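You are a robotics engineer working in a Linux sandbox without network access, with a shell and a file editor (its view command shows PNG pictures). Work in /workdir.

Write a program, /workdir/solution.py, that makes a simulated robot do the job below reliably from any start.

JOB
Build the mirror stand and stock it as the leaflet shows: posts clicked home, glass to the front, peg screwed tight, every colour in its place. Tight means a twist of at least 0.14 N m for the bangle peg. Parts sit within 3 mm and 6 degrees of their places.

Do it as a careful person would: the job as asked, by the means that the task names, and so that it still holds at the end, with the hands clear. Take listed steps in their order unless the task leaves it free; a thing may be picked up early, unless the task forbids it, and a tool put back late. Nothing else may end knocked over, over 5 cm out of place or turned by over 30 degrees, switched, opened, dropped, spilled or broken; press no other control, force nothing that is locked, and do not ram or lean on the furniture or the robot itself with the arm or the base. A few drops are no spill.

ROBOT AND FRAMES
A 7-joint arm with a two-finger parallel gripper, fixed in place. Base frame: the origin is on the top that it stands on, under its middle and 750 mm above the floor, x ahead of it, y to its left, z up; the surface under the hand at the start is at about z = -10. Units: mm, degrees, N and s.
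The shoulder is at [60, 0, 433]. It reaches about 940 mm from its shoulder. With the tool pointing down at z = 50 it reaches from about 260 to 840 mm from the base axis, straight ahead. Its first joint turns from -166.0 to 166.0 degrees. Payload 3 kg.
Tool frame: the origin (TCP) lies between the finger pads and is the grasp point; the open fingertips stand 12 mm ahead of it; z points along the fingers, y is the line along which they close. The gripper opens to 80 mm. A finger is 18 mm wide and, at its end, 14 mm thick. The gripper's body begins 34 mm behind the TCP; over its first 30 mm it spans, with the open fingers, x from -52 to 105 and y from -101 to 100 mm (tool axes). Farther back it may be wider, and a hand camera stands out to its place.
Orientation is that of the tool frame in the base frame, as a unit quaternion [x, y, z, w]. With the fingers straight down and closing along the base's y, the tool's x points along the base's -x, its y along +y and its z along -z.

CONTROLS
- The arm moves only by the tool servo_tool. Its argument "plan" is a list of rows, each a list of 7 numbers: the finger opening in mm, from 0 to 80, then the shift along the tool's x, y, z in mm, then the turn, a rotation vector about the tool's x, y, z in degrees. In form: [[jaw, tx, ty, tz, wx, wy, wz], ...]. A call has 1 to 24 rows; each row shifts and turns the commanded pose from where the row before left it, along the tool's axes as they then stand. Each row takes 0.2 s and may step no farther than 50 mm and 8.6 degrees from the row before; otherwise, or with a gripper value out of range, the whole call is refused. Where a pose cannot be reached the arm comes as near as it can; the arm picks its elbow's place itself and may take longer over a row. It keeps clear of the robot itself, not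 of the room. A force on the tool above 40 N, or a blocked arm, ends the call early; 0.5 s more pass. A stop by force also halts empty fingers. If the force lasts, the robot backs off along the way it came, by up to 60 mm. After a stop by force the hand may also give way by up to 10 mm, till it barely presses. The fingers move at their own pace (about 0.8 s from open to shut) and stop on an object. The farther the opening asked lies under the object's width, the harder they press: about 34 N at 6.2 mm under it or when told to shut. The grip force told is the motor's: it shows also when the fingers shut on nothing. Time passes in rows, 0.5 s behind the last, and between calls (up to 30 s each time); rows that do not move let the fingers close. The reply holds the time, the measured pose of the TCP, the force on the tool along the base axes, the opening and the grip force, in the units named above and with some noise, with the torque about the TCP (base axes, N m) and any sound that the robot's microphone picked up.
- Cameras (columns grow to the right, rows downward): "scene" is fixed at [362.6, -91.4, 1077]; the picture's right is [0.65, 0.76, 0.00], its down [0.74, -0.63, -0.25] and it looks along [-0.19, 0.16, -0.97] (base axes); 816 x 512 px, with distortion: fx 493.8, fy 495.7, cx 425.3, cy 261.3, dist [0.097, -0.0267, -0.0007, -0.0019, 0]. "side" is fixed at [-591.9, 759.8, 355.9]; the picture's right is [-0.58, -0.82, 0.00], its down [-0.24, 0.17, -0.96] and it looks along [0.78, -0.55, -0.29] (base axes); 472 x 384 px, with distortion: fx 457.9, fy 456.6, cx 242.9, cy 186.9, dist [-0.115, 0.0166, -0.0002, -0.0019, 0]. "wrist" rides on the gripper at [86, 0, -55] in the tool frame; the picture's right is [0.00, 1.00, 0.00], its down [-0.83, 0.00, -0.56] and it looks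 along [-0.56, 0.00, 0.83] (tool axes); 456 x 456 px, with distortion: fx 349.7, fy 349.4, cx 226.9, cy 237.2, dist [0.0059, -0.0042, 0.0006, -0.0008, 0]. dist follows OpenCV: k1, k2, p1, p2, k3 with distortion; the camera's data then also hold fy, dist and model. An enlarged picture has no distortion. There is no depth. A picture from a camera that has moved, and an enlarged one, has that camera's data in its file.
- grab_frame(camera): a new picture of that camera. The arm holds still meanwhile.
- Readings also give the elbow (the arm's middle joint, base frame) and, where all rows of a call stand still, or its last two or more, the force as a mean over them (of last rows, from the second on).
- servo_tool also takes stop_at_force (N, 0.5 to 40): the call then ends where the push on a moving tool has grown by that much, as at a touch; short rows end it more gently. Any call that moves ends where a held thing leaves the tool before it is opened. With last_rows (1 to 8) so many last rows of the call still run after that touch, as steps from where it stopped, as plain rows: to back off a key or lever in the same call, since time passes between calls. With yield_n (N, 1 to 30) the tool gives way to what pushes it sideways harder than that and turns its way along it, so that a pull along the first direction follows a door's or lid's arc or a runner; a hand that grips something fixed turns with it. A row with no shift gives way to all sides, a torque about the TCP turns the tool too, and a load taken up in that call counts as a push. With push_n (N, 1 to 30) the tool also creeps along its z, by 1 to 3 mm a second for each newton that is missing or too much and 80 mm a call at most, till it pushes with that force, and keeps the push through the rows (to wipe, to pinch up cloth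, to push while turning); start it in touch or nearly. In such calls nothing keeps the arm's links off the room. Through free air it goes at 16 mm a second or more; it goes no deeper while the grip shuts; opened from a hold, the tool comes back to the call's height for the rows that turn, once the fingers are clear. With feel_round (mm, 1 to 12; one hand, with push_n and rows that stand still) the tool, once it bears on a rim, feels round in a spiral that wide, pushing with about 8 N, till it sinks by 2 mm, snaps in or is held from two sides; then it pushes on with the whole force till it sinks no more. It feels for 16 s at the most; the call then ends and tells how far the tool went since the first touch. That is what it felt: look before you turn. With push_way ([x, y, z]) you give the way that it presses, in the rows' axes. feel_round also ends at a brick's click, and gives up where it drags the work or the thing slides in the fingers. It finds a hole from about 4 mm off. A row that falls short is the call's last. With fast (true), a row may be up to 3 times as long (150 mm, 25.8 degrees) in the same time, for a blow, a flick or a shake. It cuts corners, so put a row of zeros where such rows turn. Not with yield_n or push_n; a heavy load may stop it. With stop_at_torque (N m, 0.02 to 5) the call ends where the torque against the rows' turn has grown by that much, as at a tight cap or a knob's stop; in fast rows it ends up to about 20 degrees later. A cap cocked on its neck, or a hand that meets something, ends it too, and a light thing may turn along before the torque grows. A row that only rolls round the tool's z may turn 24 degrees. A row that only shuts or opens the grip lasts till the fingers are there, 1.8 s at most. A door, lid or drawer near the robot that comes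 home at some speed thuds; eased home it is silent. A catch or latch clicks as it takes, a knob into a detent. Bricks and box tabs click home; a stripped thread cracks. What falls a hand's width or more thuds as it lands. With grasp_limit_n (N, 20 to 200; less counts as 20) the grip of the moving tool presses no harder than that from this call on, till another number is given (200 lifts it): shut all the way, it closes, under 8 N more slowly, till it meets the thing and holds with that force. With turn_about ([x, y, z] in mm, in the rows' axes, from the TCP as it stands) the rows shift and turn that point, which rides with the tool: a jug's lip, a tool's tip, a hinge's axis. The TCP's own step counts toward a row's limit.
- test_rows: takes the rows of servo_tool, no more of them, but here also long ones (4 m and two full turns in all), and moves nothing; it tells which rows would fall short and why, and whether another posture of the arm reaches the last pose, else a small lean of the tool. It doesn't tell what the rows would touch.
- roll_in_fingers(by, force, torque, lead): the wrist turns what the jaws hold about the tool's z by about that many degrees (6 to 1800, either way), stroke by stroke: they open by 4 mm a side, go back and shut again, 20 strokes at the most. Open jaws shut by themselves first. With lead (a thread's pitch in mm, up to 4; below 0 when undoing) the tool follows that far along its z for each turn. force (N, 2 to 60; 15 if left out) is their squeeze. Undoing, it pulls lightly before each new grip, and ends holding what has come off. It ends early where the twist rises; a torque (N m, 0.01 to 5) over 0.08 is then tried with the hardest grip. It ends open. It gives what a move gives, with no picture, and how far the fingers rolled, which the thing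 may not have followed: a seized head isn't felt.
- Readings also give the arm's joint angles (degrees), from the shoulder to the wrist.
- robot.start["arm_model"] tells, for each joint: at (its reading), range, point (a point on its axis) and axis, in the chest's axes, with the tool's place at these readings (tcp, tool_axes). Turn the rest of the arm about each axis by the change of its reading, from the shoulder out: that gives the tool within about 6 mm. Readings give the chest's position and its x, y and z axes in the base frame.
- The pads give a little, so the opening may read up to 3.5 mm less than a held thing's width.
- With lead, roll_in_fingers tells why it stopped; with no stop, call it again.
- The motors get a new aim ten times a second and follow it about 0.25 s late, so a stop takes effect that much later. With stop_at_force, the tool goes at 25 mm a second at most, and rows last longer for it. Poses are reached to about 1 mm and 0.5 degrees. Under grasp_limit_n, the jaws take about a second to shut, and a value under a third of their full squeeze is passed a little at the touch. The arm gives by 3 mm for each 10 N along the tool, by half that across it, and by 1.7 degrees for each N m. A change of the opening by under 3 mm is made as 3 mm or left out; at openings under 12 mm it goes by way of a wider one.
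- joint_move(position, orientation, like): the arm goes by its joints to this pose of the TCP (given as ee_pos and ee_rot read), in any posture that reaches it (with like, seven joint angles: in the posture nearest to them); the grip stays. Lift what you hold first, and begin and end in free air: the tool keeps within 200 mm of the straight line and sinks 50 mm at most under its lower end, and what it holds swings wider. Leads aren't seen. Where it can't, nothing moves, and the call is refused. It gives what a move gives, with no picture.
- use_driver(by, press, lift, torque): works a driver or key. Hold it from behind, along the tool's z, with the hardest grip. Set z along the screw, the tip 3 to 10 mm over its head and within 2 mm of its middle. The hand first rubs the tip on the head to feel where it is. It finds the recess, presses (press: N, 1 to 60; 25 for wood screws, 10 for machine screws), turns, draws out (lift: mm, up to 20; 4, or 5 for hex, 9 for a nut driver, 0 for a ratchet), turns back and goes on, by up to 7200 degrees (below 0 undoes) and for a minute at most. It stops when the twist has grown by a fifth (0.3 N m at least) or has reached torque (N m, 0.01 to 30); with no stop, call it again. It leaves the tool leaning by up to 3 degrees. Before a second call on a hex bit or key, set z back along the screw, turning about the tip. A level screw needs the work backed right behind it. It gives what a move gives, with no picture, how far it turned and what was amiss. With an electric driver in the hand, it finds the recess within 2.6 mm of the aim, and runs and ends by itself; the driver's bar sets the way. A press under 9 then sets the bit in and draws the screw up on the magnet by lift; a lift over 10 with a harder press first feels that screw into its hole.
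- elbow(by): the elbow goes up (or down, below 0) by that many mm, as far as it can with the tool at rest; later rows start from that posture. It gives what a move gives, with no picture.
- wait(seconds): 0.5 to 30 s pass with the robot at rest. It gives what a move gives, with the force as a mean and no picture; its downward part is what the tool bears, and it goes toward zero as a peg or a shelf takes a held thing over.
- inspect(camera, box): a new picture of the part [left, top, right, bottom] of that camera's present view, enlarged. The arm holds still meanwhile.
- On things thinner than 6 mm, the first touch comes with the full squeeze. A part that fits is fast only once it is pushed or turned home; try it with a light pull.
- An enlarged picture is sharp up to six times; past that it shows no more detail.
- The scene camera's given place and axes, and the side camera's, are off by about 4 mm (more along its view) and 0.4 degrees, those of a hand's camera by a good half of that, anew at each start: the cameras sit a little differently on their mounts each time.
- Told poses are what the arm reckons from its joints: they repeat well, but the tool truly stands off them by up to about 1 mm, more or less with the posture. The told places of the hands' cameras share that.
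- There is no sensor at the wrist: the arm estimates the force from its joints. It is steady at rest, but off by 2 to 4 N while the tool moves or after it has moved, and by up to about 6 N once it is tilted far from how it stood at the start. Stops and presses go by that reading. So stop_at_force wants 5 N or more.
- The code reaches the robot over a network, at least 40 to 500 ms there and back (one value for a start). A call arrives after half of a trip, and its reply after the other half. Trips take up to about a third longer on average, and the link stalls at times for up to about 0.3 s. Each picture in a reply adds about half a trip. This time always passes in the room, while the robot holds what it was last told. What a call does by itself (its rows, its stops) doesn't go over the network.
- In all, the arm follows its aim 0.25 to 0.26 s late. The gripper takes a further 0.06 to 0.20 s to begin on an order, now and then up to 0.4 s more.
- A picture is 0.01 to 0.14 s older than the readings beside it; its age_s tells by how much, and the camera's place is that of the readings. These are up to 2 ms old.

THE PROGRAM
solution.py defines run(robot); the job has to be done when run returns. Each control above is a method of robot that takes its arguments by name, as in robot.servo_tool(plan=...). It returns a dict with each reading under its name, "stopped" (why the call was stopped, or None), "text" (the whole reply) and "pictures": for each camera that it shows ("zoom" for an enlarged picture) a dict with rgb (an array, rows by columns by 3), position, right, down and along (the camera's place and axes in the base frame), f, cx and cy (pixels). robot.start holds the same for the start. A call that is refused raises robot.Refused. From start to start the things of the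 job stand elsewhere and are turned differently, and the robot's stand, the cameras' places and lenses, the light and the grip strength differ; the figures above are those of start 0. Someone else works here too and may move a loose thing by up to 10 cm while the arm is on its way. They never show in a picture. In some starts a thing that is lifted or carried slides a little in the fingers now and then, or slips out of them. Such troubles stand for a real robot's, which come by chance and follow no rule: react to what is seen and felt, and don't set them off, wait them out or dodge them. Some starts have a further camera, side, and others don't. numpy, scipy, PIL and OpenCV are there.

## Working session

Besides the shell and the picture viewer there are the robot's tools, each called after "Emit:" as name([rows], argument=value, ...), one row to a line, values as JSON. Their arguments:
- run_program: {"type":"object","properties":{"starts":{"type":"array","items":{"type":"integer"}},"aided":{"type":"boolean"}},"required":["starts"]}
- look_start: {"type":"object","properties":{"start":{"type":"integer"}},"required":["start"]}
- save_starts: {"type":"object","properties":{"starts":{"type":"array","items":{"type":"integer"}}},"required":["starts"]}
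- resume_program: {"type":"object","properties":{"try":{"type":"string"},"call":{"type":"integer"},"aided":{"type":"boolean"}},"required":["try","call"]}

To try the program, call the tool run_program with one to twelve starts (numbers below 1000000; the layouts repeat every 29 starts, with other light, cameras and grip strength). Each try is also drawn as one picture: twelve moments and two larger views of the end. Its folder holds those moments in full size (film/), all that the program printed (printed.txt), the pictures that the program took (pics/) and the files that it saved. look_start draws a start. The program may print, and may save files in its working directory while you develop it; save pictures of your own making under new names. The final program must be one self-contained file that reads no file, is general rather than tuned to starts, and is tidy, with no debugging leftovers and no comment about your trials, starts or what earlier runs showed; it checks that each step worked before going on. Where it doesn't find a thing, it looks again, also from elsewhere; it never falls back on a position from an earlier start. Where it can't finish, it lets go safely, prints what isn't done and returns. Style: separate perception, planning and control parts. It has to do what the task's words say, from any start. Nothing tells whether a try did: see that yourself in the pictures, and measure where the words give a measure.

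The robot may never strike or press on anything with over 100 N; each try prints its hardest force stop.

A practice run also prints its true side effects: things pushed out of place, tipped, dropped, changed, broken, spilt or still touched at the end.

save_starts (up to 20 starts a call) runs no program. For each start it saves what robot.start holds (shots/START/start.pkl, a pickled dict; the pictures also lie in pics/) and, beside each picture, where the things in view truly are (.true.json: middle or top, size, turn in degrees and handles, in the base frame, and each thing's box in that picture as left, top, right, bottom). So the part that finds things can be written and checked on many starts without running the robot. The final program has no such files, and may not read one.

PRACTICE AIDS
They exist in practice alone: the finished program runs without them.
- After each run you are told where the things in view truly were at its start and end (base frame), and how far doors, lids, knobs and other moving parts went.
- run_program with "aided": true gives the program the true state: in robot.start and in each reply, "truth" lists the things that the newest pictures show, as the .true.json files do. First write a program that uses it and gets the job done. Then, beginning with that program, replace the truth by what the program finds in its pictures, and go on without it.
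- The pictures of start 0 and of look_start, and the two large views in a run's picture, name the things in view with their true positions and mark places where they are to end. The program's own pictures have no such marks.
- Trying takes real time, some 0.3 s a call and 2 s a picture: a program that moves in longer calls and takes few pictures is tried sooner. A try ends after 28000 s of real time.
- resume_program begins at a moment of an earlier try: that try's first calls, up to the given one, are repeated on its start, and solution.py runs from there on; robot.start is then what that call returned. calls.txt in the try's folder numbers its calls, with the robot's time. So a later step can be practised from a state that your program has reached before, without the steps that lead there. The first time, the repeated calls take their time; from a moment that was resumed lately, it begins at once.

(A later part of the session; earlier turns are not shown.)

```bash
cd /workdir/dev; cat parts/50_plan.py parts/52_plan2.py | cut -c1-200 | tail -n +331
```

```text
ROOMY = 18.0  # the gap kept on the way from place to place
ABOVE_LOOSE_THINGS = 140.0  # and the height over the table


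def joint_line(a, b, step=3.0):
    return np.linspace(a, b, 2 + int(abs(b - a).max() / step))


def exits(q, each_gap):
    """Paths that lead from a posture up into free air, each with a cost; the plainest ones come first."""
    tool = arm_frames(q)[0, 7]
    out = unit((tool[:3, 3] - SHOULDER) * (1, 1, 0))
    side, back = np.cross(UP, out), -tool[:3, 2]
    least = np.minimum(4.0, each_gap(q) - 0.7)
    lengths = np.append([7, 14], np.arange(25.0, 330, 20))
    ways = [UP, UP + back, UP + 0.4 * out, UP - out, UP + side, UP - side, back, UP + out, UP - 3 * out,
            UP + 3 * side, UP - 3 * side, UP + 3 * out]
    for n, (lean, way) in enumerate(itertools.product((0, 0.15, -0.15), ways)):
        tools = np.array([turn(*side * lean * d) @ tool for d in lengths])
        tools[:, :3, 3] = tool[:3, 3] + unit(way) * lengths[:, None]
        path = np.vstack([q, solve_joints(tools, q)])
        gaps = each_gap(path)
        reached = np.cumprod((gaps > least).all(0) & (abs(np.diff(path, axis=0, prepend=q[None])).max(1) < 30))
        gap = gaps.min(0)
        found = [(lengths[k - 1] + 10 * n, path[:k + 1]) for k in (4, 6, 8, 11, 14, 18) if reached[k] and gap[k] > ROOMY]
        if n == 0 and gap[0] > ROOMY:
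            found.insert(0, (0.0, path[:1]))
        for cost, path in found[::-2]:
            heading = yaw_of(shifted(arm_frames(path[-1])[0, 7], -SHOULDER), 3)
            high = np.array([np.clip(heading, -150, 110), -12, 0, 128, 0, 64, path[-1, 6]])
            onward = joint_line(path[-1], high)
            if each_gap(onward).min() > ROOMY:
                found.append((cost + 400, np.vstack([path, onward])))
        yield found


def wander(ups, downs, gaps):
    """Lets two sets of paths grow toward random postures till two of them join; None if they do not."""
    random, sides = np.random.default_rng(0), (ups, downs)
    ends = np.array([ups[0][0], downs[0][0]])
    least = min(10, gaps(ups[-1][-1])[0] - 0.7, gaps(downs[-1][-1])[0] - 0.7)

    def grow(paths, toward):
        path = min(paths, key=lambda path: norm(path[-1] - toward))
        line = joint_line(path[-1], toward, 1.5)
        free = np.cumprod(gaps(line) > least).sum()
        paths.append(np.vstack([path, line if free == len(line) else line[:2 * free // 3]]))
        return free == len(line)

    for n in range(300):
        between = random.uniform(*np.sort(ends, 0)) - (0, 25, 0, 15, 0, -20, 0)
        grow(sides[n % 2], np.clip(between + random.normal(0, 25, 7), *(JOINT_RANGE + (8, -8)).T))
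        if grow(sides[1 - n % 2], sides[n % 2][-1][-1]):
            return np.vstack([ups[-1], downs[-1][::-1]])
    return None


def shortened(path, passable):
    """A path with its longest stretch that can be gone straight made so."""
    marks = np.linspace(0, len(path) - 1, 14).astype(int)
    for a, b in sorted(itertools.combinations(marks, 2), key=lambda pair: pair[0] - pair[1]):
        line = joint_line(path[a], path[b])
        if passable(line):
            return np.vstack([path[:a], line, path[b + 1:]])
    return path


SAG = 17.0  # so far a thing may slide down in the fingers
OUTS, RISES = np.arange(-4, 8) * 22.0, np.arange(13) * 20.0  # how far a load may be led off its plain way
PLAIN = (4, 0)  # where in those it is on that way


def carrying_lattice(start, goal, upright, lean):
    """Tool poses round the way between two postures, by stage, shift outward and rise; they may lean as they rise."""
    tools = arm_frames(joint_line(start, goal))[:, 7]
    A, B, D = tools[0], tools[-1], tools[-1] @ inv(tools[0])
    spin = sum(rotvec(b @ inv(a))[2] for a, b in zip(tools, tools[1:]))
    spin += wrap(np.degrees(np.arctan2(D[1, 0] - D[0, 1], D[0, 0] + D[1, 1])) - spin)
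    headings = np.unwrap([yaw_of(shifted(T, -SHOULDER), 3) for T in tools], period=360)[[0, -1]]
    ends = [(heading, norm((T[:3, 3] - SHOULDER)[:2]), T[2, 3], t) for heading, T, t in zip(headings, (A, B), (0, 1))]
    stages = np.linspace(*ends, 3 + int(max(np.ptp(headings) / 3.5, abs(goal - start).max() / 9, apart(A, B)[0] / 25)))
    lattice = np.zeros((len(stages), len(OUTS), len(RISES), 4, 4))
    for poses, (heading, radius, z, t) in zip(lattice, stages):
        frame = pose(*SHOULDER[:2], z, heading)
        attitude = pose(yaw=t * spin) @ blend(A, pose(yaw=-spin) @ B, t) if upright else arm_frames(start + t * (goal - start))[0, 7]
        poses[:] = [turn(*frame[:3, 1] * lean * rise) @ attitude for rise in RISES]
        poses[..., :3, 3] = apply(frame, [[(radius + out, 0, rise) for rise in RISES] for out in OUTS])
    return lattice


def lattice_risks(world, lattice, seeds, hand, load):
    """The postures at a lattice's poses, and the risk of a way through each: it grows with the height of a fall."""
    fixed, haunts = world.obstacles(), world.haunts()
    sagged = load + load.at(pose(*-SAG * lattice[-1][PLAIN][2, :3]))
    q, gap, risk = np.zeros((*lattice.shape[:3], 7)), *np.zeros((2, *lattice.shape[:3]))
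    for k, seed in enumerate(seeds):
        tools = lattice[k].reshape(-1, 4, 4)
        joints, places = solve_joints(tools, seed), tools[:, :3] @ (*load.corners().mean(0), 1)
        near = fixed.within(places.mean(0), 480)
        gaps = np.minimum(box_clearance(hand + sagged, tools, near + STAND + TRUNK), arm_clearance(joints, near))
        remote = (apply(inv(world.board), places)[:, 1] > 45) | ~world.over_table(places) | STAND.hide(places, -1e5 * UP)
        q[k].flat, gap[k].flat = joints, gaps
        risk[k].flat = ((places[:, 2] - world.table) / 100 * (1 + 0.5 * remote) + 3 * ramp(gaps, 28, 10) ** 2
                        + 3 * (box_clearance(hand + load, tools, haunts) < 12) + np.minimum(posture_cost(joints), 9) / 6)
    least, stage = np.full(gap.shape, 13.0), np.arange(len(q))[:, None, None]
    for end in (0, len(q) - 1):  # next to the ends it may be as tight as it is there
        aside = norm(lattice[..., :2, 3] - lattice[end][PLAIN][:2, 3]) + 10 * abs(stage - end)
        least = np.minimum(least, min(4, gap[end][PLAIN] - 0.7) + aside / 6)
    return q, np.where(gap > least, risk, np.inf)


def safest_way(q, places, risk, free):
    """The joint path of least risk through a lattice whose every link is free, or None."""
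    index, links = np.arange(risk.size).reshape(risk.shape), []
    beyond = np.pad(index, 1, constant_values=-1)
    q, places, risk = q.reshape(-1, 7), places.reshape(-1, 3), risk.ravel()
    for shift in itertools.product((0, -1), (-1, 0, 1), (-1, 0, 1)):
        a, b = index.ravel(), np.roll(beyond, shift, (0, 1, 2))[1:-1, 1:-1, 1:-1].ravel()
        k = (b >= 0) & (a != b) & np.isfinite(risk[a] + risk[b]) & (abs(q[a] - q[b]).max(1) < 20)
        a, b = a[k], b[k]
        links.append((np.hypot(norm(places[a] - places[b]), norm(q[a] - q[b])) * (risk[a] + risk[b]), a, b))
    costs, a, b = map(np.concatenate, zip(*links))
    graph = sparse.csr_matrix((costs, (a, b)), (risk.size,) * 2)
    for _ in range(12):
        before, way = dijkstra(graph, indices=index[0][PLAIN], return_predecessors=True)[1], [index[-1][PLAIN]]
        while before[way[0]] >= 0:
            way.insert(0, before[way[0]])
        lines = {link: joint_line(*q[list(link)], 1.5) for link in zip(way, way[1:])}
        barred = [link for link, line in lines.items() if not free(line)]
        if not barred:
            return np.vstack([q[way[0]]] + [line[1:] for line in lines.values()]) if lines else None
        for link in barred:
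            graph[link] = np.inf
    return None


def plan_carry(world, start, goal, hand, load):
    """Joint angles that carry a load low, over the open table and, if it can be, upright; None if there are none."""
    fixed = world.obstacles() + STAND + TRUNK

    def gap(path):
        return box_clearance(hand + load, arm_frames(path)[:, 7], fixed).min()

    least = min(3, gap(np.array([start, goal])) - 1)
    for upright, lean in ((True, 0), (True, 0.15), (False, 0), (False, 0.15), (True, -0.15), (False, -0.15)):
        lattice = carrying_lattice(start, goal, upright, lean)
        q, risk = lattice_risks(world, lattice, np.linspace(start, goal, len(lattice)), hand, load)
        path = safest_way(q, lattice[..., :3, 3], risk, lambda line: gap(line) > least)
        if path is not None:
            log('carry', upright, lean)
            return path
    return None


def plan_path(world, start, goal, hand, load):
    """Joint angles from one posture to another that keep the arm, the hand and its load clear of everything."""
    obstacles = world.obstacles()
    corners = (hand + load).corners()

    def each_gap(path):
        tools = arm_frames(np.nan_to_num(path))[:, 7]
        pairs = itertools.product((hand, load), (obstacles, STAND + TRUNK))
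        return np.array([box_clearance(moving, tools, fixed) for moving, fixed in pairs] + [arm_clearance(path, obstacles)])

    def gaps(path):
        return each_gap(path).min(0)

    def short_and_free(path):
        A, B = arm_frames(path[[0, -1]])[:, 7]
        return (len(path) < 8 and norm(apply(A, corners) - apply(B, corners)).max() < 40
                and gaps(path).min() > min(10, *gaps(path[[0, -1]]) - 1))

    def passable(path):
        if short_and_free(path):
            return True
        tools = arm_frames(path)[:, 7]
        lowest = (tools[:, 2, :3] @ corners.T + tools[:, 2, 3:]).min()
        return lowest > world.table + ABOVE_LOOSE_THINGS and gaps(path[::4]).min() > ROOMY and gaps(path).min() > ROOMY

    if len(load.T) and not short_and_free(joint_line(start, goal)):
        path = plan_carry(world, start, goal, hand, load)
        if path is not None:
            return path
    if passable(joint_line(start, goal)):
        return joint_line(start, goal)
    ups, downs = [], []
    for new_ups, new_downs in zip(exits(start, each_gap), exits(goal, each_gap)):
        pairs = [*itertools.product(new_ups, downs + new_downs), *itertools.product(ups, new_downs)]
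        for (_, up), (_, down) in sorted(pairs, key=lambda pair: pair[0][0] + pair[1][0]):
            across = joint_line(up[-1], down[-1])
            if passable(across):
                return np.vstack([up, across, down[::-1]])
        ups, downs = ups + new_ups, downs + new_downs
    path = wander([path for _, path in ups] or [start[None]], [path for _, path in downs] or [goal[None]], gaps)
    log('wander', path is not None)
    return None if path is None else shortened(path, passable)


def comes_through(world, q, tools, planned):
    """Whether the arm, led by its tool alone, stays clear and ends in a posture about as good as the planned one."""
    path = [q]
    for tool in tools:
        path.append(solve_joints(tool[None], path[-1])[0])
    gaps = arm_clearance(np.array(path), world.obstacles())
    return gaps.min() > min(3, gaps[0] - 1) and posture_cost(path[-1]) < posture_cost(planned) + 1.2


def legs(world, path, load):
    """Splits a path into short swings by the joints and stretches where it is too tight for those."""
    tools = arm_frames(path)[:, 7]
    roomy = box_clearance(load, tools, world.obstacles() + STAND + TRUNK) > ROOMY

    def swings(a, b):
        share = np.append(0, np.cumsum(norm(np.diff(path[a:b + 1], axis=0))))[:, None]
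        straight = arm_frames(path[a] + share / max(share[-1, 0], 1e-9) * (path[b] - path[a]))[:, 7]
        stray = abs((straight - tools[a:b + 1]) * (100, 100, 100, 1)).max()
        return roomy[a:b + 1].all() and stray < 6 and abs(path[b] - path[a]).max() < 42

    a = 0
    while a < len(path) - 1:
        b, swing = a + 1, swings(a, a + 1)
        while b < len(path) - 1 and (swings(a, b + 1) if swing else not swings(b, b + 1)):
            b += 1
        yield path[a:b + 1], swing
        a = b


def plan_view(world, now, points, distance, earlier=(), slant=20.0, load=Boxes(), ignore=()):
    """A posture from which the wrist camera sees the points, unlike the earlier camera poses."""
    target = points.mean(0)
    obstacles = world.obstacles()
    options = [(tilt, d, pose(*target, yaw) @ DOWN @ turn(y=34 - tilt) @ CAMERA @ pose(z=-d))
               for yaw in range(0, 360, 20) for tilt in (-15, 0, 15, 30, 42) for d in distance * np.array([1, 1.3])]
    cameras = np.array([C for _, _, C in options])
    cameras[:, :3, 3] = target - cameras[:, :3, 2] * np.array([d for _, d, _ in options])[:, None]
    tools = cameras @ inv(CAMERA)
    q, cost = postures(tools, obstacles, 25.0)
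    cost[box_clearance(PALM + finger_boxes(80) + load, tools, obstacles + STAND, 40.0) < 35] = np.inf
    cost += [abs(tilt - slant) / 25 + 3 * (d / distance - 1) for tilt, d, _ in options]
    blinds = world.obstacles(*ignore).grown(-1.0) + STAND + TRUNK
    for k in np.flatnonzero(np.isfinite(cost)):
        cost[k] += 5 * blinds.hide(points, cameras[k, :3, 3]).mean() + abs(q[k] - now).max() / 150 + world.mistrust(tools[k])
        cost[k] += sum(3 * ramp(norm(rotvec(inv(C) @ cameras[k])), 80, 0)
                       + 2 * ramp(angle_between(C[:3, 2], cameras[k, :3, 2]), 30, 0) for C in earlier)
    return q[cost.argmin()] if np.isfinite(cost.min()) else None
```

```bash
cd /workdir/dev; cat lg.sh c1.py | head -40; bash lg.sh 047 125 280 330 | cut -c1-220 | head -70
```

```text
sed 's/  */ /g' /workdir/runs/${1}_start$2/printed.txt | awk -F'[][]' -v a=$3 -v b=$4 '{if($1=="" && $2!="")n=$2+0} n>=a && n<=b && NF>0' | grep -v "^ *$" | grep -v "${X:-MARK}" | sed 's/(the readings.*//; s/; the commanded pose.*//' | cut -c1-${W:-190}
import sys,pickle,numpy as np
np.set_printoptions(precision=1,suppress=True,linewidth=200)
def calls(path):
    f=open(f'/workdir/runs/{path}/calls.pkl','rb')
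    while True:
        try: yield pickle.load(f)
        except EOFError: return
if __name__=='__main__':
    a,b=int(sys.argv[3]),int(sys.argv[4])
    for n,c,k,r in calls(f'{sys.argv[1]}_start{sys.argv[2]}'):
        if a<=n<=b and 'ee_pos' in r: print(n,c[:7],len(k.get('plan',[])),{x:y for x,y in k.items() if x not in('plan','position','orientation','like','box','camera')} or '',r.get('clock'),r['ee_pos'],r['force'],r['grip_width'],np.array(r['joint angles']) if len(sys.argv)>5 else '',str(r['stopped'] or '')[:70],r.get('heard',''))
[280] held 0.83 [ 0.37 -0.14 -0.2 ] [ 0.04 -0.37 -0.31]
[283] above [-0.7 0.28 14.69] [-0.12 -0.19 0.08] [ 1.1 -3.5 -0.3]
[284] sink False [-0.85 0.38 3.3 ] [ 0.9 -2.6 0. ]
[285] pressed [ 0.25 -0.12 -0. ] [ 0.4 -3. 0.9] 
[288] board 0.62 [ 0.03 -0.03 -0. ] -0.02
[289] check brush holder 0.81 0.12 [ 0.11 -0.64 0.65] [0.02 0.18 0.07]
[289] placed brush holder True 0.93 0.19
[289] == red lipstick 0.48 0.18 lean 7.0 [ 0.37 -0. 52.98] h 0.0 [-53.57 34.26 9.16 162.55 41.71 -15.58 91.67] [-13.67 44.46 -6.5 117.69 -6.94 15.22 72.04]
[295] check red lipstick 0.72 0.62 [-0.2 0.23 -0.16] [ 0.06 -0.13 5.45]
Setback: the red lipstick has shifted
[296] == red lipstick 0.55 0.18 lean 7.0 [ 0.37 -0. 52.98] h 0.0 [-52.57 34.19 7.22 163.61 35.73 -16.49 91.52] [-13.67 44.46 -6.5 117.69 -6.94 15.22 72.04]
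[300] check red lipstick 0.73 0.63 [-0.19 0.26 -0.34] [ 0.12 -0.04 -1.97]
[306] at grasp False [-0.18 -0.52 -0.06] [-0.06 -0.01 -0.3 ]
[307] grip 19.0 19 41.2 [ 0.06 -3.18 0.04]
[308] carry True 0
[308] carry True 0
[309] refused [ 0.19 17.09 -40.22 164.2 40.11 8.88 87.85] [-73.5 33.6 32.6 144.5 113. -24.9 9.4] it found no way there; nothing moved
[309] refused [ -7.12 20.2 -31.34 162.69 50.17 6.87 81.13] [-73.5 33.6 32.6 144.5 113. -24.9 9.4] it found no way there; nothing moved
[309] refused [-10.51 22.35 -26.91 161.19 55.93 6.04 76.56] [-73.5 33.6 32.6 144.5 113. -24.9 9.4] it found no way there; nothing moved
[309] refused [-12.6 23.14 -24.37 160.7 58.65 5.26 74.27] [-73.5 33.6 32.6 144.5 113. -24.9 9.4] it found no way there; nothing moved
[309] refused [-13.85 23.4 -22.94 160.58 59.93 4.7 73.13] [-73.5 33.6 32.6 144.5 113. -24.9 9.4] it found no way there; nothing moved
[310] refused [-12.6 23.14 -24.37 160.7 58.65 5.26 74.27] [-74. 33.6 33.1 144.3 113.5 -25.3 8.7] it found no way there; nothing moved
[311] refused [-10.51 22.35 -26.91 161.19 55.93 6.04 76.56] [-74.7 33.7 33.6 143.9 114.1 -25.8 7.9] it found no way there; nothing moved
[311] refused [-11.36 22.88 -25.8 160.81 57.37 5.83 75.41] [-74.7 33.7 33.6 143.9 114.1 -25.8 7.9] it found no way there; nothing moved
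[312] refused [-10.51 22.35 -26.91 161.19 55.93 6.04 76.56] [-75.1 33.6 34.2 143.6 114.6 -26.2 7.2] it found no way there; nothing moved
[313] refused [ -7.12 20.2 -31.34 162.69 50.17 6.87 81.13] [-76. 33.5 34.7 143.4 115.2 -26.5 6.2] it found no way there; nothing moved
[313] refused [ -8.81 21.28 -29.12 161.94 53.05 6.45 78.85] [-76. 33.5 34.7 143.4 115.2 -26.5 6.2] it found no way there; nothing moved
[313] refused [ -9.66 21.81 -28.01 161.57 54.49 6.25 77.7 ] [-76. 33.5 34.7 143.4 115.2 -26.5 6.2] it found no way there; nothing moved
[314] refused [ -8.81 21.28 -29.12 161.94 53.05 6.45 78.85] [-76.4 33.2 35.3 143.5 115.8 -26.8 5.7] it found no way there; nothing moved
[315] refused [ -7.12 20.2 -31.34 162.69 50.17 6.87 81.13] [-77.2 33.1 35.9 143.3 116.4 -27.2 4.7] it found no way there; nothing moved
[315] refused [ -7.97 20.74 -30.23 162.32 51.61 6.66 79.99] [-77.2 33.1 35.9 143.3 116.4 -27.2 4.7] it found no way there; nothing moved
[316] refused [ -7.12 20.2 -31.34 162.69 50.17 6.87 81.13] [-77.7 32.9 36.3 143.3 116.9 -27.4 4.3] it found no way there; nothing moved
[317] refused [ 0.19 17.09 -40.22 164.2 40.11 8.88 87.85] [-78.3 32.5 37. 143.3 117.7 -27.8 3.5] it found no way there; nothing moved
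[317] refused [ -3.72 18.06 -35.77 164.2 44.42 7.7 85.71] [-78.3 32.5 37. 143.3 117.7 -27.8 3.5] it found no way there; nothing moved
[317] refused [ -5.42 19.13 -33.55 163.45 47.3 7.29 83.42] [-78.3 32.5 37. 143.3 117.7 -27.8 3.5] it found no way there; nothing moved
[317] refused [ -6.27 19.67 -32.45 163.07 48.74 7.08 82.28] [-78.3 32.5 37. 143.3 117.7 -27.8 3.5] it found no way there; nothing moved
[318] refused [ -5.42 19.13 -33.55 163.45 47.3 7.29 83.42] [-78.7 32.3 37.4 143.3 118.1 -28. 3. ] it found no way there; nothing moved
[319] refused [ -3.72 18.06 -35.77 164.2 44.42 7.7 85.71] [-79.2 32.1 37.8 143.3 118.5 -28.2 2.5] it found no way there; nothing moved
[319] refused [ -4.57 18.6 -34.66 163.82 45.86 7.49 84.56] [-79.2 32.1 37.8 143.3 118.5 -28.2 2.5] it found no way there; nothing moved
[320] refused [ -3.72 18.06 -35.77 164.2 44.42 7.7 85.71] [-79.4 31.8 38.2 143.5 118.9 -28.3 2.3] it found no way there; nothing moved
[321] refused [ 0.19 17.09 -40.22 164.2 40.11 8.88 87.85] [-79.8 31.6 38.6 143.5 119.4 -28.5 1.8] it found no way there; nothing moved
[321] refused [ -1.11 17.42 -38.74 164.2 41.55 8.48 87.14] [-79.8 31.6 38.6 143.5 119.4 -28.5 1.8] it found no way there; nothing moved
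[321] refused [ -2.42 17.74 -37.25 164.2 42.98 8.09 86.42] [-79.8 31.6 38.6 143.5 119.4 -28.5 1.8] it found no way there; nothing moved
[322] refused [ -1.11 17.42 -38.74 164.2 41.55 8.48 87.14] [-80.3 31.7 39.2 143. 119.7 -29. 0.8] it found no way there; nothing moved
[323] refused [ 0.19 17.09 -40.22 164.2 40.11 8.88 87.85] [-81. 31.7 39.9 142.6 120.3 -29.6 -0.4] it found no way there; nothing moved
[324] refused [ 9.33 14.83 -50.6 164.21 30.07 11.61 92.86] [-81.4 31.7 40.5 142.3 120.7 -30.1 -1.3] it found no way there; nothing moved
[324] refused [ 5.42 15.8 -46.15 164.21 34.37 10.44 90.72] [-81.4 31.7 40.5 142.3 120.7 -30.1 -1.3] it found no way there; nothing moved
[324] refused [ 2.8 16.45 -43.19 164.21 37.24 9.66 89.28] [-81.4 31.7 40.5 142.3 120.7 -30.1 -1.3] it found no way there; nothing moved
[324] refused [ 1.5 16.77 -41.7 164.2 38.68 9.27 88.57] [-81.4 31.7 40.5 142.3 120.7 -30.1 -1.3] it found no way there; nothing moved
[325] refused [ 2.8 16.45 -43.19 164.21 37.24 9.66 89.28] [-81.7 31.8 41.2 141.9 121.2 -30.7 -2.2] it found no way there; nothing moved
[326] refused [ 5.42 15.8 -46.15 164.21 34.37 10.44 90.72] [-79.9 30.8 39.2 141.1 124.1 -30.1 -5.4] it found no way there; nothing moved
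[326] refused [ 4.11 16.12 -44.67 164.21 35.81 10.05 90. ] [-79.9 30.8 39.2 141.1 124.1 -30.1 -5.4] it found no way there; nothing moved
[327] refused [ 5.42 15.8 -46.15 164.21 34.37 10.44 90.72] [-80.1 30.9 39.6 140.8 124.2 -30.4 -6.1] it found no way there; nothing moved
[328] refused [ 9.33 14.83 -50.6 164.21 30.07 11.61 92.86] [-80.6 30.9 40.3 140.4 124.7 -31. -7. ] it found no way there; nothing moved
[328] refused [ 8.03 15.15 -49.12 164.21 31.5 11.22 92.15] [-80.6 30.9 40.3 140.4 124.7 -31. -7. ] it found no way there; nothing moved
[328] refused [ 6.72 15.48 -47.63 164.21 32.94 10.83 91.43] [-80.6 30.9 40.3 140.4 124.7 -31. -7. ] it found no way there; nothing moved
[329] refused [ 8.03 15.15 -49.12 164.21 31.5 11.22 92.15] [-80.9 30.8 40.8 140.2 125. -31.3 -7.8] it found no way there; nothing moved
[330] refused [ 9.33 14.83 -50.6 164.21 30.07 11.61 92.86] [-79.9 30.3 39.8 139.6 126.8 -31.2 -9.9] it found no way there; nothing moved
```

```bash
cd /workdir/dev; python3 c1.py 047 125 280 335 j | cut -c1-200
```

```text
281 servo_t 1 {'stop_at_force': 15.0} 468.8 [651.7, -213.0, 69.4] [0.0, -2.9, -0.2] 35.3 [ -20.7   48.6    0.9  104.4   -2.4   26.7 -113.5]  
282 servo_t 1  469.6 [652.7, -212.1, 67.1] [0.5, -2.8, 0.4] 35.3 [ -20.7   49.     1.   104.1   -2.6   26.7 -113.8]  
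283 servo_t 1  470.4 [651.2, -211.9, 64.9] [1.1, -3.5, -0.3] 35.3 [ -20.7   49.1    1.   104.3   -2.6   26.3 -113.8]  
284 servo_t 9 {'stop_at_force': 12.0} 472.8 [651.2, -211.9, 53.5] [0.9, -2.6, 0.0] 35.3 [ -20.8   50.7    1.   103.4   -2.8   25.6 -113.7]  
285 servo_t 13 {'stop_at_force': 8.0} 475.4 [652.3, -212.4, 50.2] [0.4, -3.0, 0.9] 35.3 [ -21.2   51.4    1.4  102.4   -2.7   26.3 -114.2] stopped in row 10: the force on the tool changed by as much a
286 servo_t 3 {'grasp_limit_n': 200} 477.0 [652.2, -212.3, 50.2] [0.9, -3.0, 0.4] 46.3 [ -20.8   51.4    1.   102.8   -2.9   25.7 -113.8]  
287 servo_t 5  478.5 [651.4, -212.0, 109.3] [0.6, -3.3, -1.2] 46.3 [ -21.4   43.1    1.7  106.9   -3.2   29.8 -113.7]  
291 servo_t 24  485.4 [452.6, -391.8, 375.8] [0.8, -2.6, 2.0] 46.3 [-14.    5.1 -31.3 121.7   2.5  53.6  21.3]  
292 servo_t 24  491.1 [229.4, -238.6, 116.6] [1.5, -3.0, 0.2] 46.3 [-16.4  18.7 -20.5 163.8  58.6   5.5  81.6]  
293 servo_t 1  492.1 [209.2, -232.8, 112.3] [2.7, -2.3, -0.2] 46.3 [-17.1  20.1 -18.9 165.4  61.    2.4  81.1]  
294 servo_t 3  493.4 [209.0, -232.6, 112.2] [2.8, -2.3, -0.1] 37.2 [-17.1  20.1 -18.8 165.4  61.    2.4  81. ]  
296 servo_t 3  494.9 [209.0, -232.6, 112.2] [2.8, -2.3, -0.1] 37.2 [-17.1  20.1 -18.8 165.4  61.    2.4  81. ]  
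298 servo_t 1  496.7 [208.6, -231.7, 112.2] [2.4, -2.0, 1.8] 37.2 [-20.8  19.8 -15.1 165.6  62.    0.6  75. ]  
299 servo_t 3  497.9 [208.9, -231.7, 112.3] [2.5, -2.0, 1.9] 37.2 [-20.6  19.8 -15.3 165.6  61.8   0.7  75.2]  
301 servo_t 1  499.0 [208.7, -231.8, 111.3] [2.2, -2.4, 1.4] 37.2 [-20.5  20.1 -15.3 165.4  62.5   0.9  76.3]  
302 servo_t 8 {'stop_at_force': 9} 501.4 [204.6, -232.1, 76.0] [1.9, -2.1, 0.2] 37.2 [-40.8  31.    4.  152.7 101.6  -6.7  35.3]  
303 servo_t 1  502.1 [205.4, -231.4, 82.4] [1.8, -3.0, 1.1] 37.2 [-51.1  30.5  13.3 153.3  99.6 -11.6  35.4]  
304 servo_t 1  502.9 [205.2, -232.5, 80.5] [1.6, -2.8, 1.6] 37.2 [-49.4  30.6  11.6 153.2  99.3 -10.7  35.9]  
305 servo_t 1  503.7 [204.6, -231.8, 77.6] [1.7, -2.9, 1.6] 37.2 [-43.6  30.7   6.5 153.1 100.2  -8.   36.2]  
306 servo_t 9 {'stop_at_force': 9} 506.0 [201.2, -231.9, 51.8] [0.1, -3.1, -0.5] 37.2 [-28.8  36.8  -7.3 148.7 113.2   0.1  25.8]  
307 servo_t 3  507.6 [201.2, -231.9, 51.7] [0.0, -3.0, 0.1] 19.0 [-28.8  36.9  -7.4 148.6 113.3   0.1  25.8]  
308 servo_t 2  508.6 [201.0, -232.1, 69.7] [0.7, -2.6, -0.2] 19.0 [-34.9  32.5  -1.8 151.6 106.4  -3.6  31.2]  
309 servo_t 4  511.7 [229.3, -256.9, 106.2] [1.4, -2.0, 0.0] 19.0 [-73.5  33.6  32.6 144.5 113.  -24.9   9.4]  
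310 servo_t 1  512.8 [230.4, -257.4, 108.1] [1.4, -2.4, -0.8] 19.0 [-74.   33.6  33.1 144.3 113.5 -25.3   8.7]  
311 servo_t 1  513.7 [231.0, -258.6, 109.5] [1.6, -1.9, -0.3] 19.0 [-74.7  33.7  33.6 143.9 114.1 -25.8   7.9]  
312 servo_t 1  514.6 [232.5, -259.0, 111.3] [1.2, -2.5, -0.6] 19.0 [-75.1  33.6  34.2 143.6 114.6 -26.2   7.2]  
313 servo_t 1  515.4 [232.0, -260.6, 113.6] [0.9, -2.1, -0.7] 19.0 [-76.   33.5  34.7 143.4 115.2 -26.5   6.2]  
314 servo_t 1  516.4 [232.6, -259.8, 116.1] [0.8, -2.5, -0.6] 19.0 [-76.4  33.2  35.3 143.5 115.8 -26.8   5.7]  
315 servo_t 1  517.2 [232.3, -261.1, 118.5] [0.8, -2.5, -0.7] 19.0 [-77.2  33.1  35.9 143.3 116.4 -27.2   4.7]  
316 servo_t 1  518.1 [232.1, -261.0, 120.3] [1.1, -2.8, -1.2] 19.0 [-77.7  32.9  36.3 143.3 116.9 -27.4   4.3]  
317 servo_t 1  519.0 [232.6, -260.6, 123.6] [0.9, -1.8, -1.3] 19.0 [-78.3  32.5  37.  143.3 117.7 -27.8   3.5]  
318 servo_t 1  520.0 [232.5, -260.5, 125.4] [0.8, -2.1, -1.5] 19.0 [-78.7  32.3  37.4 143.3 118.1 -28.    3. ]  
319 servo_t 1  520.9 [232.2, -260.8, 127.4] [1.0, -2.5, -0.9] 19.0 [-79.2  32.1  37.8 143.3 118.5 -28.2   2.5]  
320 servo_t 1  521.8 [232.8, -259.4, 129.3] [0.4, -3.1, -1.3] 19.0 [-79.4  31.8  38.2 143.5 118.9 -28.3   2.3]  
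321 servo_t 1  522.6 [232.7, -259.4, 131.2] [-0.1, -3.1, -1.2] 19.0 [-79.8  31.6  38.6 143.5 119.4 -28.5   1.8]  
322 servo_t 1  523.6 [234.8, -260.6, 133.1] [-0.9, -2.1, -0.5] 19.0 [-80.3  31.7  39.2 143.  119.7 -29.    0.8]  
323 servo_t 1  524.4 [236.7, -262.0, 136.1] [-0.6, -2.9, -1.0] 19.0 [-81.   31.7  39.9 142.6 120.3 -29.6  -0.4]  
324 servo_t 1  525.3 [238.3, -263.4, 137.8] [-0.6, -2.8, -2.0] 19.0 [-81.4  31.7  40.5 142.3 120.7 -30.1  -1.3]  
325 servo_t 1  526.3 [241.6, -262.9, 140.4] [-0.8, -2.2, -1.3] 19.0 [-81.7  31.8  41.2 141.9 121.2 -30.7  -2.2]  
326 servo_t 1  527.2 [243.4, -264.1, 142.9] [-0.8, -2.1, -2.0] 19.0 [-79.9  30.8  39.2 141.1 124.1 -30.1  -5.4]  
327 servo_t 1  528.1 [245.0, -265.1, 144.3] [-1.1, -1.9, -1.3] 19.0 [-80.1  30.9  39.6 140.8 124.2 -30.4  -6.1]  
328 servo_t 1  528.9 [247.3, -265.7, 147.0] [-0.8, -1.8, -1.6] 19.0 [-80.6  30.9  40.3 140.4 124.7 -31.   -7. ]  
329 servo_t 1  529.9 [248.8, -266.0, 148.8] [-1.7, -0.9, -1.1] 19.0 [-80.9  30.8  40.8 140.2 125.  -31.3  -7.8]  
330 servo_t 1  530.7 [250.9, -266.7, 151.2] [-1.1, -1.4, -1.4] 19.0 [-79.9  30.3  39.8 139.6 126.8 -31.2  -9.9]  
331 servo_t 1  531.6 [253.1, -267.0, 153.8] [-0.1, -1.0, -1.4] 19.0 [-80.3  30.2  40.5 139.4 127.  -31.6 -10.9]  
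332 servo_t 1  532.6 [263.2, -270.4, 153.5] [0.3, -1.3, -1.0] 19.0 [-79.9  31.5  41.1 137.8 126.4 -32.8 -12.5]  
333 servo_t 1  533.4 [274.3, -273.5, 154.6] [0.3, -2.1, -1.0] 19.0 [-76.2  31.3  38.  135.5 129.6 -32.7 -17.8]  
334 servo_t 1  534.3 [285.4, -275.6, 156.6] [0.8, -3.5, 0.1] 19.0 [-73.2  31.3  35.7 133.2 132.5 -32.9 -22.7]  
335 servo_t 1  535.2 [295.9, -278.7, 156.9] [0.9, -2.6, -1.2] 19.0 [-69.7  31.5  32.7 131.  135.2 -32.8 -27.7]  
```

```bash
cd /workdir/dev; python3 c1.py 047 125 336 385 j | cut -c1-170; bash lg.sh 047 125 331 390 | grep -v refused | cut -c1-200 | head -30;  bash lg.sh 047 125 331 390 | grep refused | awk 'NR%6==0' | cut -c1-200
```

```text
336 servo_t 1  536.1 [299.3, -272.5, 158.0] [0.9, -1.2, -1.8] 19.0 [-69.1  31.   33.3 131.9 134.5 -32.5 -28.2]  
337 servo_t 1  537.0 [303.1, -265.9, 158.8] [1.6, -1.4, -0.5] 19.0 [-68.3  30.6  33.9 132.7 133.9 -32.3 -28.8]  
338 servo_t 1  537.8 [315.1, -267.3, 160.0] [0.5, -0.3, -0.4] 19.0 [-65.8  31.   32.1 130.5 135.9 -32.8 -33. ]  
339 servo_t 1  538.9 [326.3, -269.5, 160.8] [0.2, -2.2, -0.2] 19.0 [-61.6  31.1  28.2 128.1 139.6 -32.6 -38.5]  
340 servo_t 1  539.8 [328.8, -264.9, 161.3] [0.7, -4.2, 1.2] 19.0 [-61.1  30.8  28.7 128.6 139.  -32.5 -38.9]  
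341 servo_t 1  540.6 [331.4, -260.8, 162.3] [0.5, -4.9, 0.2] 19.0 [-60.8  30.5  29.1 129.1 138.5 -32.4 -39.5]  
342 servo_t 1  541.5 [333.7, -256.5, 163.0] [-0.3, -4.2, -0.2] 19.0 [-60.3  30.3  29.6 129.5 138.2 -32.3 -39.8]  
343 servo_t 1  542.4 [345.1, -255.9, 163.9] [0.7, -5.2, -1.9] 19.0 [-57.8  30.8  27.9 127.6 140.  -32.7 -43.6]  
344 servo_t 1  543.5 [356.6, -256.5, 164.6] [0.0, -3.9, -0.6] 19.0 [-53.8  31.   24.1 125.2 143.7 -32.6 -49.3]  
345 servo_t 1  544.4 [369.2, -256.9, 166.0] [1.4, -3.0, -1.1] 19.0 [-49.9  31.3  20.4 122.7 147.4 -32.8 -55. ]  
346 servo_t 1  545.2 [380.1, -256.6, 166.7] [0.2, -2.6, -2.4] 19.0 [-45.3  31.6  15.8 120.4 152.1 -32.7 -61.4]  
347 servo_t 1  546.1 [389.2, -255.6, 166.5] [0.2, -3.0, -1.2] 19.0 [-41.2  32.1  11.8 118.7 155.5 -32.8 -65.7]  
348 servo_t 1  547.0 [396.2, -254.9, 168.1] [1.3, -2.2, -0.2] 19.0 [-37.6  32.2   7.8 117.2 159.6 -32.9 -71. ]  
349 servo_t 1  548.0 [404.3, -254.8, 168.3] [0.4, -2.6, -1.1] 19.0 [-33.2  32.7   2.9 115.6 164.6 -32.8 -77. ]  
350 servo_t 1  549.0 [411.9, -252.5, 168.1] [-0.3, -2.2, -1.2] 19.0 [-32.6  32.9   3.3 115.1 163.6 -32.6 -77.2]  
351 servo_t 1  549.8 [411.9, -252.6, 168.1] [-0.3, -2.2, -1.3] 19.0 [-32.6  32.9   3.3 115.1 163.6 -32.6 -77.2]  
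352 servo_t 1  550.7 [419.3, -251.3, 169.1] [0.0, -3.2, -0.7] 19.0 [-32.   33.2   3.6 114.3 162.9 -32.7 -77.3]  
353 servo_t 1  551.6 [425.9, -250.0, 166.9] [-0.2, -4.2, 0.2] 19.0 [-32.4  33.8   4.5 113.5 162.7 -32.5 -78.3]  
354 servo_t 1  552.6 [430.9, -249.0, 164.5] [-0.2, -2.4, 0.3] 19.0 [-32.1  34.6   4.8 112.6 162.  -32.9 -78.6]  
355 servo_t 1  553.5 [436.7, -248.8, 161.5] [0.8, -1.9, -0.2] 19.0 [-32.   35.6   5.1 111.5 161.6 -33.1 -78.9]  
356 servo_t 1  554.3 [442.2, -247.7, 157.4] [0.6, -3.0, 0.3] 19.0 [-30.1  36.4   3.2 110.3 163.6 -32.8 -81.7]  
357 servo_t 1  555.2 [447.4, -246.0, 153.7] [0.3, -3.3, 0.8] 19.0 [-29.9  37.3   3.6 109.5 163.2 -32.8 -81.9]  
358 servo_t 1  556.3 [453.6, -244.0, 151.9] [-0.4, -3.4, 0.8] 19.0 [-29.2  37.7   3.7 108.9 162.4 -32.5 -81.8]  
359 servo_t 1  557.3 [456.9, -243.5, 152.0] [-0.3, -3.3, 0.9] 19.0 [-29.2  38.    4.1 108.4 162.1 -32.7 -82.2]  
360 servo_t 1  558.2 [459.4, -242.2, 151.9] [0.0, -3.6, 1.4] 19.0 [-29.   38.2   4.3 108.1 161.9 -32.9 -82.3]  
361 servo_t 3  559.3 [459.4, -242.2, 152.0] [0.1, -3.7, 1.5] 19.0 [-29.1  38.2   4.3 108.1 161.9 -32.9 -82.3]  
362 joint_m 0  572.4 [358.1, -180.6, 191.6] [-1.0, -1.6, 0.6] 19.0 [-26.2  18.8   3.8 135.3 160.1 -25.4 -76.4]  
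363 joint_m 0  574.5 [435.2, -322.5, 253.2] [0.8, -3.5, 0.9] 19.0 [-34.   12.4   2.9 132.8 130.6  -6.3 -40.8]  
364 joint_m 0  576.4 [491.4, -389.9, 346.5] [1.3, -1.4, 0.7] 19.0 [-37.6   5.5  -0.8 132.1  93.1  13.4   3.8]  
365 joint_m 0  578.4 [488.0, -398.8, 413.7] [0.4, -3.7, 1.1] 0.0 [-40.3  -1.1  -5.6 130.5  56.9  32.4  46.3] the held thing left the tool; the commanded pose is now the m
367 servo_t 24  584.5 [385.5, -282.7, 146.8] [1.5, -2.0, -0.4] 0.0 [-30.5  18.2  -6.8 151.   18.5   6.7  35.1]  
368 servo_t 4  585.9 [389.0, -283.6, 85.2] [0.5, -1.8, 2.3] 0.0 [-24.9  31.2  -9.6 146.7  16.6  -1.8  34.3]  
369 servo_t 3  587.2 [388.6, -283.3, 85.6] [0.8, -2.0, 1.7] 14.0 [-24.7  31.2  -9.7 147.   16.7  -2.6  34.4]  
371 servo_t 10  590.1 [545.7, -179.7, 299.4] [-1.0, -2.1, 0.2] 14.0 [ 10.4   7.2 -31.5 131.9  10.7  43.4  71.5]  
372 servo_t 3  591.9 [546.2, -179.7, 299.3] [-1.8, -1.8, 0.4] 79.8 [ 10.4   7.2 -31.5 131.8  10.8  43.4  71.3]  
375 servo_t 14  595.7 [444.0, -236.4, 299.6] [1.2, -1.6, 0.9] 79.8 [  2.1  -3.4 -33.6 142.6  -3.8  44.2  -8.4]  
378 servo_t 15  599.6 [483.0, -346.0, 300.3] [0.1, -1.6, 0.0] 79.8 [ -7.6  11.2 -31.  127.4   2.4  42.4 -99.9]  
381 servo_t 7  605.0 [349.0, -296.8, 336.8] [2.4, -2.8, -0.5] 79.8 [ -8.  -11.3 -31.5 143.1 -25.9  59.7 -42.5]  
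384 servo_t 24  610.8 [396.1, -251.8, 335.8] [1.5, -1.2, -0.2] 79.8 [-13.9 -11.7 -26.8 144.8   8.1  52.5  42.6]  
385 servo_t 8  613.0 [411.1, -247.1, 335.5] [2.0, -1.6, -0.5] 79.8 [-15.5 -11.1 -25.4 145.5  18.5  49.6  67.3]  
[351] < servo_tool {'out of reach, approached as far as the arm can': 'row 1 (row 1: joint 5, 6 at its end (1 is at the shoulder); short by 10.0 mm and 2.0 degrees)'} 
[351] offset [-9.01 -0.47 -1.84] [-0.21 0.01 1.57]
[352] < servo_tool {'out of reach, approached as far as the arm can': 'row 1 (row 1: joint 5, 6 at its end (1 is at the shoulder); short by 10.0 mm and 2.0 degrees)'} 
[352] offset [-9.71 -0.45 -1.53] [-0.67 -0.35 1.76]
[353] < servo_tool {'out of reach, approached as far as the arm can': 'row 1 (row 1: joint 5, 6 at its end (1 is at the shoulder); short by 9.0 mm and 2.0 degrees)'} 
[353] offset [-8.09 0.29 -0.5 ] [-1. 0.15 1.52]
[354] < servo_tool {'out of reach, approached as far as the arm can': 'row 1 (row 1: joint 5, 6 at its end (1 is at the shoulder); short by 8.0 mm and 2.0 degrees)'} 
[354] offset [-8.04 0.51 0.53] [-0.66 -0.05 1.17]
[355] < servo_tool {'out of reach, approached as far as the arm can': 'row 1 (row 1: joint 5, 6 at its end (1 is at the shoulder); short by 8.0 mm and 1.0 degrees)'} 
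[355] offset [-7.16 -0.3 1.15] [-0.66 0.05 1.15]
[356] < servo_tool {'out of reach, approached as far as the arm can': 'row 1 (row 1: joint 5, 6 at its end (1 is at the shoulder); short by 6.0 mm and 1.0 degrees)'} 
[356] offset [-6.55 -0.42 0.84] [-0.72 -0.05 0.88]
[357] < servo_tool {'out of reach, approached as far as the arm can': 'row 1 (row 1: joint 5, 6 at its end (1 is at the shoulder); short by 6.0 mm and 1.0 degrees)'} 
[357] offset [-6.21 -0.16 1.1 ] [-0.72 -0.04 0.94]
[358] < servo_tool {'out of reach, approached as far as the arm can': 'row 1 (row 1: joint 5, 6 at its end (1 is at the shoulder); short by 9.0 mm and 2.0 degrees)'} 
[358] offset [-8.32 -0.3 -1.25] [-1.16 -0.46 1.34]
[359] < servo_tool {'out of reach, approached as far as the arm can': 'row 1 (row 1: joint 5, 6 at its end (1 is at the shoulder); short by 14.0 mm and 3.0 degrees)'} 
[359] offset [-13.26 -1.99 -1.8 ] [-1.05 -0.39 2.22]
[360] < servo_tool {'out of reach, approached as far as the arm can': 'row 1 (row 1: joint 5, 6 at its end (1 is at the shoulder); short by 19.0 mm and 3.0 degrees)'} 
[360] offset [-18.95 -2.93 -2.65] [-0.85 -0.38 3.46]
[360] by joints [-13.55 38.18 -6.61 120.51 -7.07 18.65 71.59] [-29. 38.2 4.3 108.1 161.9 -32.9 -82.3]
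Setback: the arm does not reach there
[365] < joint_move {'heard': 'thud, thud'} the held thing left the tool
Setback: the arm was stopped on its way
[365] carry True 0
The red lipstick has slipped out of the hand.
Setback: the hand is empty
[379] relocate mirror 0.54 0.57 0.19
[379] relocate top rail 0.79 0.47 0.06
[389] tray shift False 0.0
[333] refused [ 9.58 16.63 -48.85 160.15 28.58 13.58 88.86] [-76.2 31.3 38. 135.5 129.6 -32.7 -17.8] it found no way there; nothing moved
[337] refused [ 11.99 16.53 -48. 158.62 25.07 13.85 85.09] [-68.3 30.6 33.9 132.7 133.9 -32.3 -28.8] it found no way there; nothing moved
[340] refused [ 12.76 16.04 -47.07 158.11 21.94 13.71 83.68] [-61.1 30.8 28.7 128.6 139. -32.5 -38.9] it found no way there; nothing moved
[343] refused [ 10.38 17.24 -41.61 152.99 17.21 15.44 79.44] [-57.8 30.8 27.9 127.6 140. -32.7 -43.6] it found no way there; nothing moved
[346] refused [ 9.72 17.49 -40.54 152.05 16.44 15.77 78.9 ] [-45.3 31.6 15.8 120.4 152.1 -32.7 -61.4] it found no way there; nothing moved
[349] refused [ 7.58 18.21 -37.18 149.22 13.97 16.74 77.4 ] [-33.2 32.7 2.9 115.6 164.6 -32.8 -77. ] it found no way there; nothing moved
[353] refused [ 1.97 21.98 -29.12 144.33 12.69 16.16 73.71] [-32.4 33.8 4.5 113.5 162.7 -32.5 -78.3] it found no way there; nothing moved
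[356] refused [ 0.98 22.81 -27.71 143.58 12.83 15.85 73.01] [-30.1 36.4 3.2 110.3 163.6 -32.8 -81.7] it found no way there; nothing moved
[359] refused [ -1.56 23.4 -24.12 140.68 8.55 16.9 72.87] [-29.2 38. 4.1 108.4 162.1 -32.7 -82.2] it found no way there; nothing moved
```

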